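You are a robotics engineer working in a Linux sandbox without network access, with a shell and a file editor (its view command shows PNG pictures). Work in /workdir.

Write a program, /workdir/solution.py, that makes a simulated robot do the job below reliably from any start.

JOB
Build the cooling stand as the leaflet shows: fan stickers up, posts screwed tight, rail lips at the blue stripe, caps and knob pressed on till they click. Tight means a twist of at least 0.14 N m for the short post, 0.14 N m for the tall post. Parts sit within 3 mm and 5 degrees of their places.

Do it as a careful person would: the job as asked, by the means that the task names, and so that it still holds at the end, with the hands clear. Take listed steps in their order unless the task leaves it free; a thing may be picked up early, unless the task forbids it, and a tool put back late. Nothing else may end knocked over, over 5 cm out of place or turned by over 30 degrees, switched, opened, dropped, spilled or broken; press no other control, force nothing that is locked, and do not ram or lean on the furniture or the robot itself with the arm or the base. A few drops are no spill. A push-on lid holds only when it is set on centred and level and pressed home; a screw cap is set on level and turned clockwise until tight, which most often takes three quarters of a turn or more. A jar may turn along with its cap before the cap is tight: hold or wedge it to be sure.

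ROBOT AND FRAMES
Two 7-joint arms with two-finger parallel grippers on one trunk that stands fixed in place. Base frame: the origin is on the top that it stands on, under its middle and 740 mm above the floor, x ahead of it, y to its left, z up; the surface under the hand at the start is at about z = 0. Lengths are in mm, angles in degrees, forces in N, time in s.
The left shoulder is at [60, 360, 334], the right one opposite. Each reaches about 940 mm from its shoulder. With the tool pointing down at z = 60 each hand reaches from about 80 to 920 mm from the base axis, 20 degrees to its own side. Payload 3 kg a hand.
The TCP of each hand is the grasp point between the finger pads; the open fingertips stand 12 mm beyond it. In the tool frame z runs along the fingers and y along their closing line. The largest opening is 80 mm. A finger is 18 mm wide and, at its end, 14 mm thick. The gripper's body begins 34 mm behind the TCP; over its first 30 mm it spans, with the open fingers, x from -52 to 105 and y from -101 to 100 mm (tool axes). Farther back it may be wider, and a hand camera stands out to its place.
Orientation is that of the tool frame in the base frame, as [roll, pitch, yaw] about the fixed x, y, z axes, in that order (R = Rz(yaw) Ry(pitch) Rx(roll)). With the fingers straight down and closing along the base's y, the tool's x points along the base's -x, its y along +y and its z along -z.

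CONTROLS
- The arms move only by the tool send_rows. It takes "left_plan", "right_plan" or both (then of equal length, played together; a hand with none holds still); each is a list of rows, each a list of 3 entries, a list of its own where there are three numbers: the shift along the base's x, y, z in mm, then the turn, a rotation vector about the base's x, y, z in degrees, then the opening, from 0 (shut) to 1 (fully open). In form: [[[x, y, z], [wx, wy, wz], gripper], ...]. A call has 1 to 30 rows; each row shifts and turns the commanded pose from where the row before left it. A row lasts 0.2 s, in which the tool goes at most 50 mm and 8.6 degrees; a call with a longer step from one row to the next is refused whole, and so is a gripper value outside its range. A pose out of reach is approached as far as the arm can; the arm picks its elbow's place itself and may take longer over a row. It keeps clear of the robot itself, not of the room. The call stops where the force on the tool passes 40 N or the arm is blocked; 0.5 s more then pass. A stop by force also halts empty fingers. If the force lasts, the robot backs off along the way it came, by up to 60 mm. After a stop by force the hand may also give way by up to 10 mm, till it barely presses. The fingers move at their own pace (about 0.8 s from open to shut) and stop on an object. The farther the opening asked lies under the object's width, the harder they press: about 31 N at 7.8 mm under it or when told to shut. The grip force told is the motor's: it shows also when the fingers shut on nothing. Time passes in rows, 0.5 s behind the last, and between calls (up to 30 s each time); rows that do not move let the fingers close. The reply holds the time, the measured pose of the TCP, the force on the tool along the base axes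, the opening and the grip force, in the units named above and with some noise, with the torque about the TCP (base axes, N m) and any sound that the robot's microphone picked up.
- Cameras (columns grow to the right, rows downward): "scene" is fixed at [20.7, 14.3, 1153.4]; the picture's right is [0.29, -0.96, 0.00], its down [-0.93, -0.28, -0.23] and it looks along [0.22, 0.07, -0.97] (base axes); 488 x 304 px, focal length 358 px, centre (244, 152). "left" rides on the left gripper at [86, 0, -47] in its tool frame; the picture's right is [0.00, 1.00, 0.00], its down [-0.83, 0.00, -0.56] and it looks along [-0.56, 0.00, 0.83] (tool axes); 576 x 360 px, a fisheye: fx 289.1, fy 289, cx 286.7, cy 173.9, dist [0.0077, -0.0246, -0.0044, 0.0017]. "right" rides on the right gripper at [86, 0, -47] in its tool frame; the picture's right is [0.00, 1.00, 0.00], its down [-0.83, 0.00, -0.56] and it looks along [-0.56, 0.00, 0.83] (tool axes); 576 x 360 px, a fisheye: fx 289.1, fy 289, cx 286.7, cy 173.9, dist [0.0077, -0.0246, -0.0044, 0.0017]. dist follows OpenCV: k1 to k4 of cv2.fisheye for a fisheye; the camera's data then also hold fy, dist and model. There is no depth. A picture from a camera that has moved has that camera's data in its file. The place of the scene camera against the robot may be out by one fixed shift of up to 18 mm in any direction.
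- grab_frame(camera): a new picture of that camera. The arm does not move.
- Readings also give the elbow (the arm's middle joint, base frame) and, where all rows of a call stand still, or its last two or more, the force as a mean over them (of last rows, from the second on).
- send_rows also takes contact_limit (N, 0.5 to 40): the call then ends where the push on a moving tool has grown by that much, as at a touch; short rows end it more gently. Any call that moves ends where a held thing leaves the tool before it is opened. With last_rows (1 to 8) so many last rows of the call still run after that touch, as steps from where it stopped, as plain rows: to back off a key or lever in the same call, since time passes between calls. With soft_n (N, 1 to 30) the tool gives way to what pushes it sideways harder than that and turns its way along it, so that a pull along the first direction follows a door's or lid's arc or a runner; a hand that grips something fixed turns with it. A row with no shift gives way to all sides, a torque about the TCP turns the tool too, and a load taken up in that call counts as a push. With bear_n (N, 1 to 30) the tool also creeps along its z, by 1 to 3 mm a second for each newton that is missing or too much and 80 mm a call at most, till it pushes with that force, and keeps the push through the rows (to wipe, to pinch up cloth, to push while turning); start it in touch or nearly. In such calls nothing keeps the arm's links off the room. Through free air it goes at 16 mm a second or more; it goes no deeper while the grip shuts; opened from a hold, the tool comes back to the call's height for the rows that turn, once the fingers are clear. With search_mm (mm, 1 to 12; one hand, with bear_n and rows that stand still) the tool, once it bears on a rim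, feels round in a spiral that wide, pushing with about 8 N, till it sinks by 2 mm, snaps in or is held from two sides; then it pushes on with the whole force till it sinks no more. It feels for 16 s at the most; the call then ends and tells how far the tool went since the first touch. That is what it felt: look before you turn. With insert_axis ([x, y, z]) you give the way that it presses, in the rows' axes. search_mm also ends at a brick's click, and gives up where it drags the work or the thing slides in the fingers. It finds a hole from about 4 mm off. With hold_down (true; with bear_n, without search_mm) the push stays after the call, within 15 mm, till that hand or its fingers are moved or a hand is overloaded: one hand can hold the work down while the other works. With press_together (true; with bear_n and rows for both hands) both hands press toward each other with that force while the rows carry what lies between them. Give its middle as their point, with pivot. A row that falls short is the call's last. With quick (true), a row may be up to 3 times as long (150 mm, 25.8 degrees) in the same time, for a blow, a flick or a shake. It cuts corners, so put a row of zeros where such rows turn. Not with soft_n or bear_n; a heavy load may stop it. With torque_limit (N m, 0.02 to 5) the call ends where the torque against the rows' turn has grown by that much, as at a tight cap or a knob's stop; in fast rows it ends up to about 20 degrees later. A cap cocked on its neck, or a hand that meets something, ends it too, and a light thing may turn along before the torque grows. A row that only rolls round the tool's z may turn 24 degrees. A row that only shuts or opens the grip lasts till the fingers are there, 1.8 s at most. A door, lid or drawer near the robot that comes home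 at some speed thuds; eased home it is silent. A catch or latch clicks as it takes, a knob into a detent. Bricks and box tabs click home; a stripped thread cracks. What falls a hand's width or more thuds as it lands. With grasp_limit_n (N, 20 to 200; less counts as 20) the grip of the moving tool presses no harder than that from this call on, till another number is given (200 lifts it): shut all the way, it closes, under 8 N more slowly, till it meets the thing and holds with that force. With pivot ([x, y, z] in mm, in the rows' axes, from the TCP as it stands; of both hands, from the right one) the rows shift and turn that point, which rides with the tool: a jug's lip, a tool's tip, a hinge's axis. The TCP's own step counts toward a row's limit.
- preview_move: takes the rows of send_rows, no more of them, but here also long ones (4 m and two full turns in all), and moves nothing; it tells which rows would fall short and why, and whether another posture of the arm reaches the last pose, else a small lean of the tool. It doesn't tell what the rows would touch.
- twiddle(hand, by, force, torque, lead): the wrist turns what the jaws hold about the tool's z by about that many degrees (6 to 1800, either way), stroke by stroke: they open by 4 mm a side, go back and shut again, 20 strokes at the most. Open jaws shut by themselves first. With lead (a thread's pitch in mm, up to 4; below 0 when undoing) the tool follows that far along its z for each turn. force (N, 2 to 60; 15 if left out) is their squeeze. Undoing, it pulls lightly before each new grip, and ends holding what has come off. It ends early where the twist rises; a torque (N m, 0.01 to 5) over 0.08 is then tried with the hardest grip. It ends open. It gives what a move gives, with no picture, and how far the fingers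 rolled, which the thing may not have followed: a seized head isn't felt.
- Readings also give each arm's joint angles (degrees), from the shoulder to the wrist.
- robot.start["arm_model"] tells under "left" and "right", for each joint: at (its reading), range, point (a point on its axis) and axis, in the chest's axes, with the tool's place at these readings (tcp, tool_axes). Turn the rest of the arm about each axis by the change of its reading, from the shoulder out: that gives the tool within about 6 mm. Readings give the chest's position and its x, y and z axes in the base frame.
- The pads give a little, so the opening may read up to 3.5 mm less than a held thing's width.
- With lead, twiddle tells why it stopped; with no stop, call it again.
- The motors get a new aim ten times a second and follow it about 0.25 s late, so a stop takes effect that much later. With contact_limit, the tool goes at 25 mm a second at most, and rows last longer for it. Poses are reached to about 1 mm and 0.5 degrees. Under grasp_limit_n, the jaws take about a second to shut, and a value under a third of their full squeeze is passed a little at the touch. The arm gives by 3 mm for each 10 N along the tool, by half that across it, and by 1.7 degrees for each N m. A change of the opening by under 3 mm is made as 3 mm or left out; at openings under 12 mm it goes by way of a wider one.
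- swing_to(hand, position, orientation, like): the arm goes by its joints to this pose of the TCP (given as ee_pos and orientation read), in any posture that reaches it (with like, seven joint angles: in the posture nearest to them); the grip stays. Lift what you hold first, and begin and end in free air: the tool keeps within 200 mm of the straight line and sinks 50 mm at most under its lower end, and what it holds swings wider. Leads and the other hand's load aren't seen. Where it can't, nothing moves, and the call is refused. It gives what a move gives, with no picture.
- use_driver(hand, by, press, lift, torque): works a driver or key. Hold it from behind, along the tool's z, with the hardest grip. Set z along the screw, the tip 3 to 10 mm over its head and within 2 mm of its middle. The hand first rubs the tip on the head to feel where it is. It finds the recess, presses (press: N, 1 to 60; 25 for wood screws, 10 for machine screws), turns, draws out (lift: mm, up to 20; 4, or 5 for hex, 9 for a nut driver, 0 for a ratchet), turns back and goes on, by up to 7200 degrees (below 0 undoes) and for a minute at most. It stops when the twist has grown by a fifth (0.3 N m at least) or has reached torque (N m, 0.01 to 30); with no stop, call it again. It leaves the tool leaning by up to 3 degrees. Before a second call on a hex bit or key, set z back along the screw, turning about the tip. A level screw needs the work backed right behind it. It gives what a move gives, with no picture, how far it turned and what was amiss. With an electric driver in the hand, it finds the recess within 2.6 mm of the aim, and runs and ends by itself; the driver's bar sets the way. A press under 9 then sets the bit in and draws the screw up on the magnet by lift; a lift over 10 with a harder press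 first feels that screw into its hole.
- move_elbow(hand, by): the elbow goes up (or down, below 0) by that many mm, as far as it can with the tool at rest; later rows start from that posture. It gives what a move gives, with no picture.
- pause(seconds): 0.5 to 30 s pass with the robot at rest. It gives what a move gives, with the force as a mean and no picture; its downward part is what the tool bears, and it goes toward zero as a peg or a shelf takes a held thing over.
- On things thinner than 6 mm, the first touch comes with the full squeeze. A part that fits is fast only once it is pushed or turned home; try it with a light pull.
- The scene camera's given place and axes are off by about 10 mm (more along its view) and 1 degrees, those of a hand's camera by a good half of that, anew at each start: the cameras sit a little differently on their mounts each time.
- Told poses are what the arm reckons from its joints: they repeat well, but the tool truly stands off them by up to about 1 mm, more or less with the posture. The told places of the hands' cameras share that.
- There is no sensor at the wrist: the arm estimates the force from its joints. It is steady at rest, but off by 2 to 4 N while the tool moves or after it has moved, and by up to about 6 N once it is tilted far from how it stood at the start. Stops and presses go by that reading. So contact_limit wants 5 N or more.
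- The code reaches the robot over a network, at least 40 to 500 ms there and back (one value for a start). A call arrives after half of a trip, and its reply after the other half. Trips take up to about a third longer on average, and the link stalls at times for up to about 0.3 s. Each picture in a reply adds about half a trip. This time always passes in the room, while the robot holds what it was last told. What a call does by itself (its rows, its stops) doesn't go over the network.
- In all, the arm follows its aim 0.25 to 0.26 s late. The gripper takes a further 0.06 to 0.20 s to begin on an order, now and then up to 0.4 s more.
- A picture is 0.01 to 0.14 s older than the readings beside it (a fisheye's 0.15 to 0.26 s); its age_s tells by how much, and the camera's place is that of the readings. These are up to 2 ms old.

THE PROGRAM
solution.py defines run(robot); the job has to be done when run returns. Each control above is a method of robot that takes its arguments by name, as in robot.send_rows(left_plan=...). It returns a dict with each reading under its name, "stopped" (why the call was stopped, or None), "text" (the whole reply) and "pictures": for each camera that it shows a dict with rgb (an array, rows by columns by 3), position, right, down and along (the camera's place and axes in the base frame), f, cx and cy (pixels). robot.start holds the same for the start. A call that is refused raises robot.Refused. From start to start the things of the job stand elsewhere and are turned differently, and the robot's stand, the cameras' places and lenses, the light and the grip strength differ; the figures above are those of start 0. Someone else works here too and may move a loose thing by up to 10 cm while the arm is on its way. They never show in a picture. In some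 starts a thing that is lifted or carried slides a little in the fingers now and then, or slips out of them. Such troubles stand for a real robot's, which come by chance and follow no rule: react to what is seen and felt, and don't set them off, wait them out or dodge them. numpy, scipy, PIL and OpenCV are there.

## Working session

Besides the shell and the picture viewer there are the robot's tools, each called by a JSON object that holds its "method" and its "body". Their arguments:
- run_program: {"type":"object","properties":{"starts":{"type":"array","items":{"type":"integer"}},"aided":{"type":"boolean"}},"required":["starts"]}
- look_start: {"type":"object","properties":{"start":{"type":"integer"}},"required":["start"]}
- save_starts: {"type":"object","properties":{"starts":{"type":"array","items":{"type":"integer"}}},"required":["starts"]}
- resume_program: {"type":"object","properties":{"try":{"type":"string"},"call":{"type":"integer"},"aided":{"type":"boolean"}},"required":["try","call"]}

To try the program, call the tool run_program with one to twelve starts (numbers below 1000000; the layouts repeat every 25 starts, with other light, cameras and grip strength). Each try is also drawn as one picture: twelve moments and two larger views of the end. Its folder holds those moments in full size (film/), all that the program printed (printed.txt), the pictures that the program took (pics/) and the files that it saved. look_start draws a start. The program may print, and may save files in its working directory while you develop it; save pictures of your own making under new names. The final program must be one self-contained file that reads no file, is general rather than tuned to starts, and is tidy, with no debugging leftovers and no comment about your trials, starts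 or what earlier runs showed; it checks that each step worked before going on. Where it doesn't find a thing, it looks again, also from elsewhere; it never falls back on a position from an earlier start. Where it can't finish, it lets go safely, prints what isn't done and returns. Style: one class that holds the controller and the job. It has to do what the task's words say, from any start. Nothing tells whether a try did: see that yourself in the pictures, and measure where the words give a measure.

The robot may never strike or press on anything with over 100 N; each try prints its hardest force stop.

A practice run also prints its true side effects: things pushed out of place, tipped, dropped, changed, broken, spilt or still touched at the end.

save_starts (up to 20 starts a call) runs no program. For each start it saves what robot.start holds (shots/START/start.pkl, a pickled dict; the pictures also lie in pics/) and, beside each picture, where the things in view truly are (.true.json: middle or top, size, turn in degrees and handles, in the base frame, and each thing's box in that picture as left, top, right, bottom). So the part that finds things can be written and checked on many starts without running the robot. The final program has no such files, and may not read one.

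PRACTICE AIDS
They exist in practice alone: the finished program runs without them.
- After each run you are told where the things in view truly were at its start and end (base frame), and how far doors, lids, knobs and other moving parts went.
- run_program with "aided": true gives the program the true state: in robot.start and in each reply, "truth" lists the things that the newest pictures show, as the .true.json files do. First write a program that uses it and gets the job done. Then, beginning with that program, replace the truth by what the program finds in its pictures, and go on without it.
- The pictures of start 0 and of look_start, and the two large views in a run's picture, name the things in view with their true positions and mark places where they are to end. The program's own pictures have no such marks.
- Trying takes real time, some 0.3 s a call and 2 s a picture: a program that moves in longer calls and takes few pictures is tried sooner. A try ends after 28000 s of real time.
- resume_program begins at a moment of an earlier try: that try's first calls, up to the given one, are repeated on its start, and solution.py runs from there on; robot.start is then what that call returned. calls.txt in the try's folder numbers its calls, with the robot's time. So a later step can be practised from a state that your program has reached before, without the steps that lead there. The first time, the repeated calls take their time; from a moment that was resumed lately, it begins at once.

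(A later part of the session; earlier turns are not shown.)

```bash
cd /workdir && ls && wc -l src/*.py && cat dev/mk.sh
```

```text
__pycache__
dev
m.png
m2.png
pics
runs
shots
solution.py
src
start0
  261 src/a_geometry.py
  152 src/b_parts.py
  261 src/c_pictures.py
  252 src/d_motion.py
  158 src/e_seeing.py
  104 src/f_planning.py
 1188 total
#!/bin/bash
cd /workdir; cat src/*.py "$@" > solution.py; cat src/*.py > dev/sol.py; python3 -m py_compile solution.py
```

```bash
cd /workdir && cat src/a_geometry.py src/b_parts.py
```

```text
"""Builds the laptop cooling stand in the leaflet's order: fans, guards, caps, knob, posts, rails.

Lengths are in mm and angles in degrees. A pose is a 4 x 4 matrix. A solid is (pose, half size, round): a box, or a
cylinder about its own z. A part's frame lies in the middle of its underside, as it sits in the finished stand.
"""
import heapq
import itertools
from types import SimpleNamespace as Record

import cv2
import numpy as np
from numpy.linalg import inv, norm
from scipy.optimize import least_squares
from scipy.spatial.distance import cdist
from scipy.spatial.transform import Rotation

HANDS = ('left', 'right')
OTHER = {'left': 'right', 'right': 'left'}
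STILL = [(np.zeros(3), np.zeros(3))]


# ---------------------------------------------------------------------------------------------------- geometry

def turn(axis, degrees):
    """Rotation matrices about a named axis, one for each angle."""
    angle = np.radians(np.asarray(degrees, float))
    i, j, k = np.roll([0, 1, 2], -'xyz'.index(axis))
    matrix = np.zeros(angle.shape + (3, 3))
    matrix[..., i, i] = 1
    matrix[..., j, j] = matrix[..., k, k] = np.cos(angle)
    matrix[..., k, j] = np.sin(angle)
    matrix[..., j, k] = -np.sin(angle)
    return matrix


def frame(origin=(0, 0, 0), yaw=0, pitch=0, roll=0):
    pose = np.eye(4)
    pose[:3, :3] = turn('z', yaw) @ turn('y', pitch) @ turn('x', roll)
    pose[:3, 3] = origin
    return pose


def tool_frame(origin, yaw, tilt=0):
    """A tool pose with the fingers down. At yaw 0 its camera looks along +x; a positive tilt raises the camera."""
    return frame(origin, yaw, tilt + 180)


def carry(pose, points):
    return np.asarray(points, float) @ pose[:3, :3].T + pose[:3, 3]


def nudged(pose, shift, spin=(0, 0, 0)):
    """The pose shifted along the base axes and turned about its own origin by a rotation vector."""
    result = pose.copy()
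    result[:3, :3] = cv2.Rodrigues(np.radians(spin))[0] @ pose[:3, :3]
    result[:3, 3] += shift
    return result


def raised(pose, height):
    return nudged(pose, (0, 0, height))


def difference(start, end):
    """The shift and the rotation vector that lead from one pose to another."""
    return end[:3, 3] - start[:3, 3], Rotation.from_matrix(end[:3, :3] @ start[:3, :3].T).as_rotvec(degrees=True)


def heading(vector):
    return np.degrees(np.arctan2(vector[1], vector[0]))


def box(length, width, bottom, top, x=0, y=0):
    return frame((x, y, (bottom + top) / 2)), np.array([length, width, top - bottom]) / 2, False


def rod(diameter, bottom, top, x=0, y=0):
    return box(diameter, diameter, bottom, top, x, y)[:2] + (True,)


def placed(solids, pose):
    return [(pose @ own, half, is_round) for own, half, is_round in solids]


def in_solids(solids, points):
    """The points in each solid's own frame, and the solids' half sizes."""
    poses = np.array([solid[0] for solid in solids])
    axes = poses[:, :3, :3].transpose(1, 0, 2).reshape(3, -1)
    local = (points @ axes).reshape(points.shape[:-1] + (len(solids), 3))
    return local - np.einsum('ni,nij->nj', poses[:, :3, 3], poses[:, :3, :3]), np.array([solid[1] for solid in solids])


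def distance(solids, points):
    """Signed distance from each point to the nearest solid."""
    if not solids:
        return np.full(points.shape[:-1], np.inf)
    local, half = in_solids(solids, points)
    is_round = np.array([solid[2] for solid in solids])
    x, y, z = np.moveaxis(np.abs(local), -1, 0)
    a, c = np.where(is_round, np.sqrt(x * x + y * y), x) - half[:, 0], z - half[:, 2]
    b = np.where(is_round, -np.inf, y - half[:, 1])
    outside = np.sqrt(np.maximum(a, 0) ** 2 + np.maximum(b, 0) ** 2 + np.maximum(c, 0) ** 2)
    return (outside + np.minimum(np.maximum(np.maximum(a, b), c), 0)).min(-1)


def hidden(solids, eye, points, margin=0.0):
    """Which of the points the solids, grown by the margin, hide from the eye."""
    if not solids or not len(points):
        return np.zeros(len(points), bool)
    local, half = in_solids(solids, points)
    start, half = in_solids(solids, eye)[0], half + margin
    way = local - start + 1e-9
    is_round = np.array([solid[2] for solid in solids])
    near, far = (-np.sign(way) * half - start) / way, (np.sign(way) * half - start) / way
    a, b = (way[..., :2] ** 2).sum(-1), (way[..., :2] * start[:, :2]).sum(-1)
    square = b * b - a * ((start[:, :2] ** 2).sum(-1) - half[:, 0] ** 2)
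    root = np.sign(square) * np.sqrt(np.abs(square))
    enter = np.where(is_round, (-b - root) / a, np.maximum(near[..., 0], near[..., 1]))
    leave = np.where(is_round, (-b + root) / a, np.minimum(far[..., 0], far[..., 1]))
    enter, leave = np.maximum(enter, near[..., 2]), np.minimum(leave, far[..., 2])
    return (np.maximum(enter, 0) < np.minimum(leave, 1)).any(-1)


def corners(solid):
    """Points whose convex hull is the solid."""
    pose, half, is_round = solid
    angle = np.radians(np.arange(0, 360, 18))
    ring = np.c_[np.cos(angle), np.sin(angle)] if is_round else np.array([(1, 1), (-1, 1), (-1, -1), (1, -1)])
    return carry(pose, np.vstack([np.c_[ring, np.full(len(ring), side)] for side in (-1, 1)]) * half)


def spheres(*rows):
    """Rows of (xs, ys, zs, radius), each spread over all its combinations, as an array of x, y, z, radius."""
    return np.array([spot for row in rows for spot in itertools.product(*map(np.atleast_1d, row))], float)


# ---------------------------------------------------------------------------------------------------- the robot

SHOULDER = np.array([60.0, -360.0, 334.0])          # of the right arm; the left arm is its mirror image
MIRROR = np.array([1.0, -1.0, 1.0])
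LINK_TWIST = (0, -90, 90, 90, -90, 90, 90)
LINK_OFFSET = np.array([[0, 0, 0], [0, 0, 0], [0, -316, 0], [82.5, 0, 0], [-82.5, 384, 0], [0, 0, 0], [88, 0, 0]])
JOINT_SIGN, JOINT_ZERO = np.array([1, 1, 1, -1, 1, -1, 1]), np.array([0, 0, 0, 0, 0, 180, 45])
TOOL_LENGTH, TOOL_TURN = 207, turn('z', 135)
HOME = np.array([0.0, -35.0, 0.0, 140.0, 0.0, 75.0, 0.0])
LINK_SPHERES = (
    spheres((0, (-80, -30), 0, 58)),
    spheres((0, 0, (30, 80), 58), (0, (-70, -130, -190), 0, 60)),
    spheres((0, 0, -70, 60), (82, (20, 60), 0, 56)),
    spheres((0, 0, (20, 60), 56), (-82, (60, 110), 0, 58)),
    spheres((0, 0, -220, 55), (0, 52, -175, 45), (0, 85, (-125, -70), 36), (0, (30, 80), 0, 52)),
    spheres((0, 0, 9, 52), (88, (-20, 35), 0, 50)))
ARM_RADII = np.concatenate([link[:, 3] for link in LINK_SPHERES])
ARM_LINKS = np.concatenate([np.full(len(link), i) for i, link in enumerate(LINK_SPHERES)])
HAND_BODY = spheres(((-13, 13), np.linspace(-95, 95, 14), -41, 11), (0, np.linspace(-78, 78, 6), (-64, -88), 31),
                    (92, 0, -66, 22), (55, 0, -83, 14), (-47, (-11, 11), (-51, -76), 8),
                    (0, 0, (-135, -170), 49), (0, (-68, 68), -130, 28))
CAMERA_STAND = [rod(102, 0, 58), rod(60, 0, 90), box(190, 60, 82, 101, -26),
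                (frame((-4, 0, 100), 0, -10) @ frame((0, 0, 450)), np.array([20, 20, 450.0]), True)]
ARM_BASE = {hand: [box(166, 190, 0, 30, -11, y), box(154, 150, 0, 140, -17, y), rod(150, 0, 145, 60, y),
                   rod(122, 0, 395, 60, y)] for hand, y in zip(HANDS, (360, -360))}
BASE_COLUMNS = [rod(150, 0, 145, 60, y) for y in (360, -360)]


def link_turn(index, angle):
    return turn('x', LINK_TWIST[index]) @ turn('z', angle)


def arm_frames(hand, joints):
    """Origins and axes of the seven links and of the tool, for one posture or many."""
    angles = np.asarray(joints) * JOINT_SIGN + JOINT_ZERO
    origin, axes, links = SHOULDER + np.zeros(angles.shape[:-1] + (3,)), np.eye(3), []
    for i in range(7):
        origin, axes = origin + axes @ LINK_OFFSET[i], axes @ link_turn(i, angles[..., i])
        links.append((origin, axes))
    side = MIRROR if hand == 'left' else np.ones(3)
    links.append((origin + axes[..., 2] * TOOL_LENGTH, axes @ TOOL_TURN * side))
    return [(origin * side, axes * side[:, None]) for origin, axes in links]


def tool_pose(hand, joints):
    pose = np.eye(4)
    pose[:3, 3], pose[:3, :3] = arm_frames(hand, joints)[-1]
    return pose


def on_link(link, points):
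    origin, axes = link
    return points[:, :3] @ np.swapaxes(axes, -1, -2) + origin[..., None, :]


def arm_points(links):
    return np.concatenate([on_link(link, shape) for link, shape in zip(links, LINK_SPHERES)], axis=-2)


def arm_spheres(hand, joints):
    """Middles and radii of spheres that cover an arm and its open hand."""
    links, shape = arm_frames(hand, joints), np.vstack([HAND_BODY, spheres((0, (-40, 40), -10, 28))])
    return np.vstack([arm_points(links), on_link(links[-1], shape)]), np.r_[ARM_RADII, shape[:, 3]]


def parked(hand, spot):
    """A posture in which an arm leaves the most room for the other one to work at a spot."""
    away = spot[:2] * (MIRROR[:2] if hand == 'left' else 1) - SHOULDER[:2]
    if norm(away) > 340:
        return np.array([-15.0 if hand == 'left' else 0.0, -55, 0, 120, 0, 90, 0])
    bearing = 15 * np.round(heading(away) / 15)
    if hand == 'left' and bearing > 50:
        return np.array([bearing - 180, -10, 0, 110, 0, 80, 0])
    return np.array([np.clip(bearing, -15, 45 if hand == 'left' else 15), -65, 0, 110, 0, 90, 0])


def sphere_gap(points, radii, others, other_radii):
    """The least gap between each set of spheres and one other set."""
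    gaps = cdist(points.reshape(-1, 3), others) - other_radii
    return (gaps.min(1).reshape(points.shape[:-1]) - radii).min(-1)


def finger_points(opening):
    """Small spheres over both fingers."""
    one = spheres(((-9, 0, 9), (0, 7, 14), (12, 3), 1), ((-9, 9), (0, 15), -6, 1), ((-6, 6), 19, (-17, -27), 8))
    one[:, 1] += opening / 2
    return np.vstack([one, one * [1, -1, 1, 1]])


def finger_solids(opening):
    """What the hand hides from its own camera."""
    return [box(46, 206, -110, -33)] + [solid for side in (-1, 1) for solid in (
        box(18, 15, -8, 12, 0, side * (opening / 2 + 7.5)), box(22, 20, -22, -4, 0, side * (opening / 2 + 15)),
        box(22, 16, -34, -20, 0, side * (opening / 2 + 20)))]


def postures(hand, pose, limits, step=4.0):
    """The joint angles that give a tool pose, for a spread of angles of the last joint."""
    side = MIRROR if hand == 'left' else np.ones(3)
    tcp, axes = pose[:3, 3] * side, pose[:3, :3] * side * side[:, None]
    in_plane = heading(tcp - SHOULDER) - heading(axes[:, 1]) + 90
    last = np.arange(limits[6, 0] + (in_plane - limits[6, 0]) % step, limits[6, 1], step) + JOINT_ZERO[6]
    a7, branch = np.tile(last, 2), np.repeat([1, -1], len(last))
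    link6 = axes @ TOOL_TURN.T @ link_turn(6, a7).transpose(0, 2, 1)
    wrist = tcp - TOOL_LENGTH * axes[:, 2] - link6 @ LINK_OFFSET[6] - SHOULDER
    upper, fore = np.hypot(316, 82.5), np.hypot(384, 82.5)
    with np.errstate(invalid='ignore'):
        elbow = np.arccos((upper ** 2 + fore ** 2 - (wrist ** 2).sum(1)) / (2 * upper * fore))
        a4 = np.degrees(elbow + np.arctan2(316, 82.5) + np.arctan2(384, 82.5)) - 360
        in4 = np.array([82.5, 0, 316]) @ link_turn(3, a4) + LINK_OFFSET[4]
        in6 = np.einsum('ni,nij->nj', wrist, link6)
        a6 = np.degrees(np.arctan2(in6[:, 0], in6[:, 1]) + branch * np.arccos(in4[:, 1] / norm(in6[:, :2], axis=1)))
    link5 = link6 @ link_turn(5, a6).transpose(0, 2, 1)
    in5 = np.einsum('ni,nij->nj', wrist, link5) * np.sign(in4[:, :1])
    a5 = np.degrees(np.arctan2(-in5[:, 1], in5[:, 0]))
    link3 = link5 @ (link_turn(3, a4) @ link_turn(4, a5)).transpose(0, 2, 1)
    found = []
    for s in (1, -1):
        a1, a3 = np.arctan2(s * link3[:, 1, 2], s * link3[:, 0, 2]), np.arctan2(s * link3[:, 2, 1], -s * link3[:, 2, 0])
        shoulder = np.degrees([a1, s * np.arccos(np.clip(link3[:, 2, 2], -1, 1)), a3])
        found.append((np.c_[shoulder.T, a4, a5, a6 % 360, a7] - JOINT_ZERO) * JOINT_SIGN)
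    found = np.vstack(found)
    return found[((found > limits[:, 0] + 3) & (found < limits[:, 1] - 3)).all(1)]


# ---------------------------------------------------------------------------------------------------- the parts

def outline(solid):
    """Samples of a solid's edges: rows of point, direction and the normals of the two faces that meet there."""
    pose, half, is_round = solid
    if is_round:
        angle = np.radians(np.arange(0, 361, 6 if half[0] > 4 else 15))
        ring = half[0] * np.c_[np.cos(angle), np.sin(angle), 0 * angle]
    else:
        ring = np.array([(1, 1, 0), (-1, 1, 0), (-1, -1, 0), (1, -1, 0), (1, 1, 0)]) * half
    up = np.array([0, 0, 1.0])
    faces = np.cross(np.diff(ring, axis=0), up)
    rows = []
    for i, face in enumerate(faces):
        rows += [segment(ring[i] + side * half[2] * up, ring[i + 1] + side * half[2] * up, side * up, face)
                 for side in (-1, 1)]
        rows.append(segment(ring[i] - half[2] * up, ring[i] + half[2] * up, faces[i - 1], face, 1.5))
    rows = np.concatenate(rows) @ pose[:3, :3].T
    rows[:, 0] += pose[:3, 3]
    return rows


def segment(start, end, face=(0, 0, 1), other=(0, 0, 0), spacing=3.0):
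    """Edge samples along a line. Without a second face it is a mark, seen wherever its face is."""
    start, way = np.array(start, float), np.subtract(end, start)
    count = int(np.ceil(norm(way) / spacing))
    return np.array([(start + way * (i + 0.5) / count, way / norm(way), face, other) for i in range(count)], float)


def path(points, face=(0, 0, 1)):
    return np.concatenate([segment(start, end, face) for start, end in zip(points, points[1:])])


def circle(radius, x, y, z, up=1):
    """Edge samples round a hole or a mark in a face that looks up or down."""
    angle = np.linspace(0, 2 * np.pi, int(12 + 2 * radius), endpoint=False)
    return np.array([((x + radius * np.cos(a), y + radius * np.sin(a), z), (-np.sin(a), np.cos(a), 0), (0, 0, up),
                      (0, 0, 0)) for a in angle])


def inside(solid):
    """Points spread through a solid."""
    pose, half, is_round = solid
    spots = np.array(list(itertools.product(*[np.linspace(-0.6, 0.6, int(np.clip(size / 3, 3, 7))) for size in half])))
    return carry(pose, spots * half)


def model(colours, solids, marks=(), alike=360, hold=14):
    """A kind of part. It looks alike after a turn by `alike` degrees; `hold` is the TCP's height in a grip from above."""
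    edges = [outline(solid) for solid in solids]
    owner = np.concatenate([np.full(len(rows), i) for i, rows in enumerate(edges)]
                           + [np.zeros(len(rows), int) for rows in marks])
    return Record(colours=colours.split(), solids=solids, body=np.vstack([inside(solid) for solid in solids]), edges=np.concatenate(edges + list(marks)), owner=owner,
                  hull=np.vstack([corners(solid) for solid in solids]), size=2 * solids[0][1], round=solids[0][2],
                  turns=np.arange(0, 360, alike), hold=hold)


def corner_holes(z, up=1):
    return [circle(2.5, x, y, z, up) for x in (-20, 20) for y in (-20, 20)]


def rail_holes(z, up=1):
    return [circle(4.75, x, 0, z, up) for x in (-STUD_X, STUD_X)]


def post(colour, length):
    return model(colour, [rod(25, 0, length), rod(7.5, length, length + 9)], [circle(3.15, 0, 0, 0, -1)], 15, length - 5)


PLATE_TOP, PIN_TOP, STUD_TOP, SHAFT_TOP = 24, 54, 34, 37
FAN_X, STUD_X, STUD_Y = (-75, 0, 75), 128, 72
PINS = [(x + side * 20, side * 20) for x in FAN_X for side in (-1, 1)]
STUDS = [(x, y) for y in (-STUD_Y, STUD_Y) for x in (-STUD_X, STUD_X)]
STRIPE = [(-100, -93, 24), (100, -93, 24), (100, -85, 24), (-100, -85, 24), (-100, -93, 24)]
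RIM = [(-149.6, -94.6, 23.8), (149.6, -94.6, 23.8), (149.6, 94.6, 23.8), (-149.6, 94.6, 23.8), (-149.6, -94.6, 23.8)]
MODELS = {
    'plate': model('grey', [box(300, 190, 18, PLATE_TOP)], [circle(22, x, 0, 24) for x in FAN_X] + [path(STRIPE), path(RIM)]),
    'fan': model('black orange', [box(50, 50, 0, 15)],
                 [circle(9, 0, 0, 15), circle(23, 0, 0, 15)] + corner_holes(15) + corner_holes(0, -1), 90),
    'guard': model('grey', [box(50, 50, 0, 8)], [circle(22.5, 0, 0, 8)] + corner_holes(8) + corner_holes(0, -1), 90),
    'cap': model('red', [rod(12, 0, 13)], alike=15),
    'knob': model('orange', [rod(20, 0, 16)], alike=15),
    'short post': post('blue', 42),
    'tall post': post('black', 66),
    'lipped rail': model('blue', [box(290, 24, 0, 14), box(36, 4, 14, 28, -90, -10), box(36, 4, 14, 28, 90, -10)],
                         rail_holes(14)),
    'plain rail': model('black', [box(290, 24, 0, 14)], rail_holes(14), 180),
}
PLATE_PARTS = ([rod(4, PLATE_TOP, PIN_TOP, *spot) for spot in PINS] + [rod(6, PLATE_TOP, SHAFT_TOP, STUD_X, 0)]
               + [rod(6, PLATE_TOP, STUD_TOP, *spot) for spot in STUDS])
LEAFLET_BULK = [(frame(roll=60) @ frame((0, 153, -30)), np.array([215, 157, 35.0]), False), box(430, 125, 0, 220, 0, 160)]
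FINGER_ROOM, HOVER = 5, 60
TILTS = ((0,), (15, -15), (30, -30), (45,))
FLIPS = ((-30, 60), (58, -32), (45, -45))           # tilts of the hand that turn a part through a right angle
STROKE = range(15, 121, 15)


def seats():
    """The places on the plate in the leaflet's order, each with the height of what the part is threaded onto."""
    rows = ([('fan', (x, 0, 24), PIN_TOP) for x in FAN_X] + [('guard', (x, 0, 39), PIN_TOP) for x in FAN_X]
            + [('cap', (x, y, 47), PIN_TOP) for x, y in PINS] + [('knob', (STUD_X, 0, 25.5), SHAFT_TOP)]
            + [('short post' if y < 0 else 'tall post', (x, y, 24), STUD_TOP) for x, y in STUDS]
            + [('lipped rail', (0, -STUD_Y, 66), 75), ('plain rail', (0, STUD_Y, 90), 99)])
    return [Record(kind=kind, pose=frame(spot), depth=top - spot[2], lift=max(top, PIN_TOP) - spot[2] + 30,
                   screwed='post' in kind, pressed=kind in ('cap', 'knob'), part=None, done=False)
            for kind, spot, top in rows]


def resting_poses(kind):
    """For each way in which a part may lie, its poses at all headings, with its middle over the origin."""
    model = MODELS[kind]
    step = 2 if model.size[0] > 100 else 15
    groups = [[frame(yaw=yaw) for yaw in range(0, min(360 // len(model.turns), 180), step)]]
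    if 'post' in kind:
        groups.append([frame(yaw=yaw, pitch=90) for yaw in range(0, 360, step)])
    return [[nudged(pose, -middle(model, pose)) for pose in poses] for poses in groups]


def upright(pose):
    return pose[2, 2] > 0.9


def middle(model, pose):
    return (pose @ model.solids[0][0])[:3, 3]


def resting(model, pose, floor=0.0):
    """The pose lowered onto a level surface."""
    return raised(pose, floor + 0.3 - carry(pose, model.hull)[:, 2].min())


def headroom(tilt):
    """How high over a level surface the TCP of a tilted hand has to stay."""
    return np.interp(tilt, (-45, -32, -15, 0, 15, 45, 60), (34, 17, 15.5, 13.5, 15.5, 17, 25))


def grips(model, pose, tilt, after):
    """Tool poses in the part's frame that take it where it rests with one tilt and can set it down with another."""
    centre, floor = middle(model, pose), carry(pose, model.hull)[:, 2].min()
    side = np.sign(after - tilt)
    if abs(pose[2, 2]) > 0.7:
        yaws = heading(pose[:, 0]) + (model.turns if len(model.turns) > 2 else np.array([0, 180]))
        half = model.size[0] / 2
    else:
        yaws = heading(pose[:, 2]) + np.array([0, 180] if side == 0 else [90 + 90 * side])
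        half = model.size[2] / 2
    height = max(model.hold if upright(pose) else centre[2] - floor, headroom(tilt))
    toward_top = -side * np.clip(headroom(after) + 1 - half, 0, half - 1)
    return [inv(pose) @ tool_frame(np.r_[centre[:2], floor + height] + toward_top * turn('z', yaw)[:, 0], yaw, tilt)
            for yaw in yaws]
```

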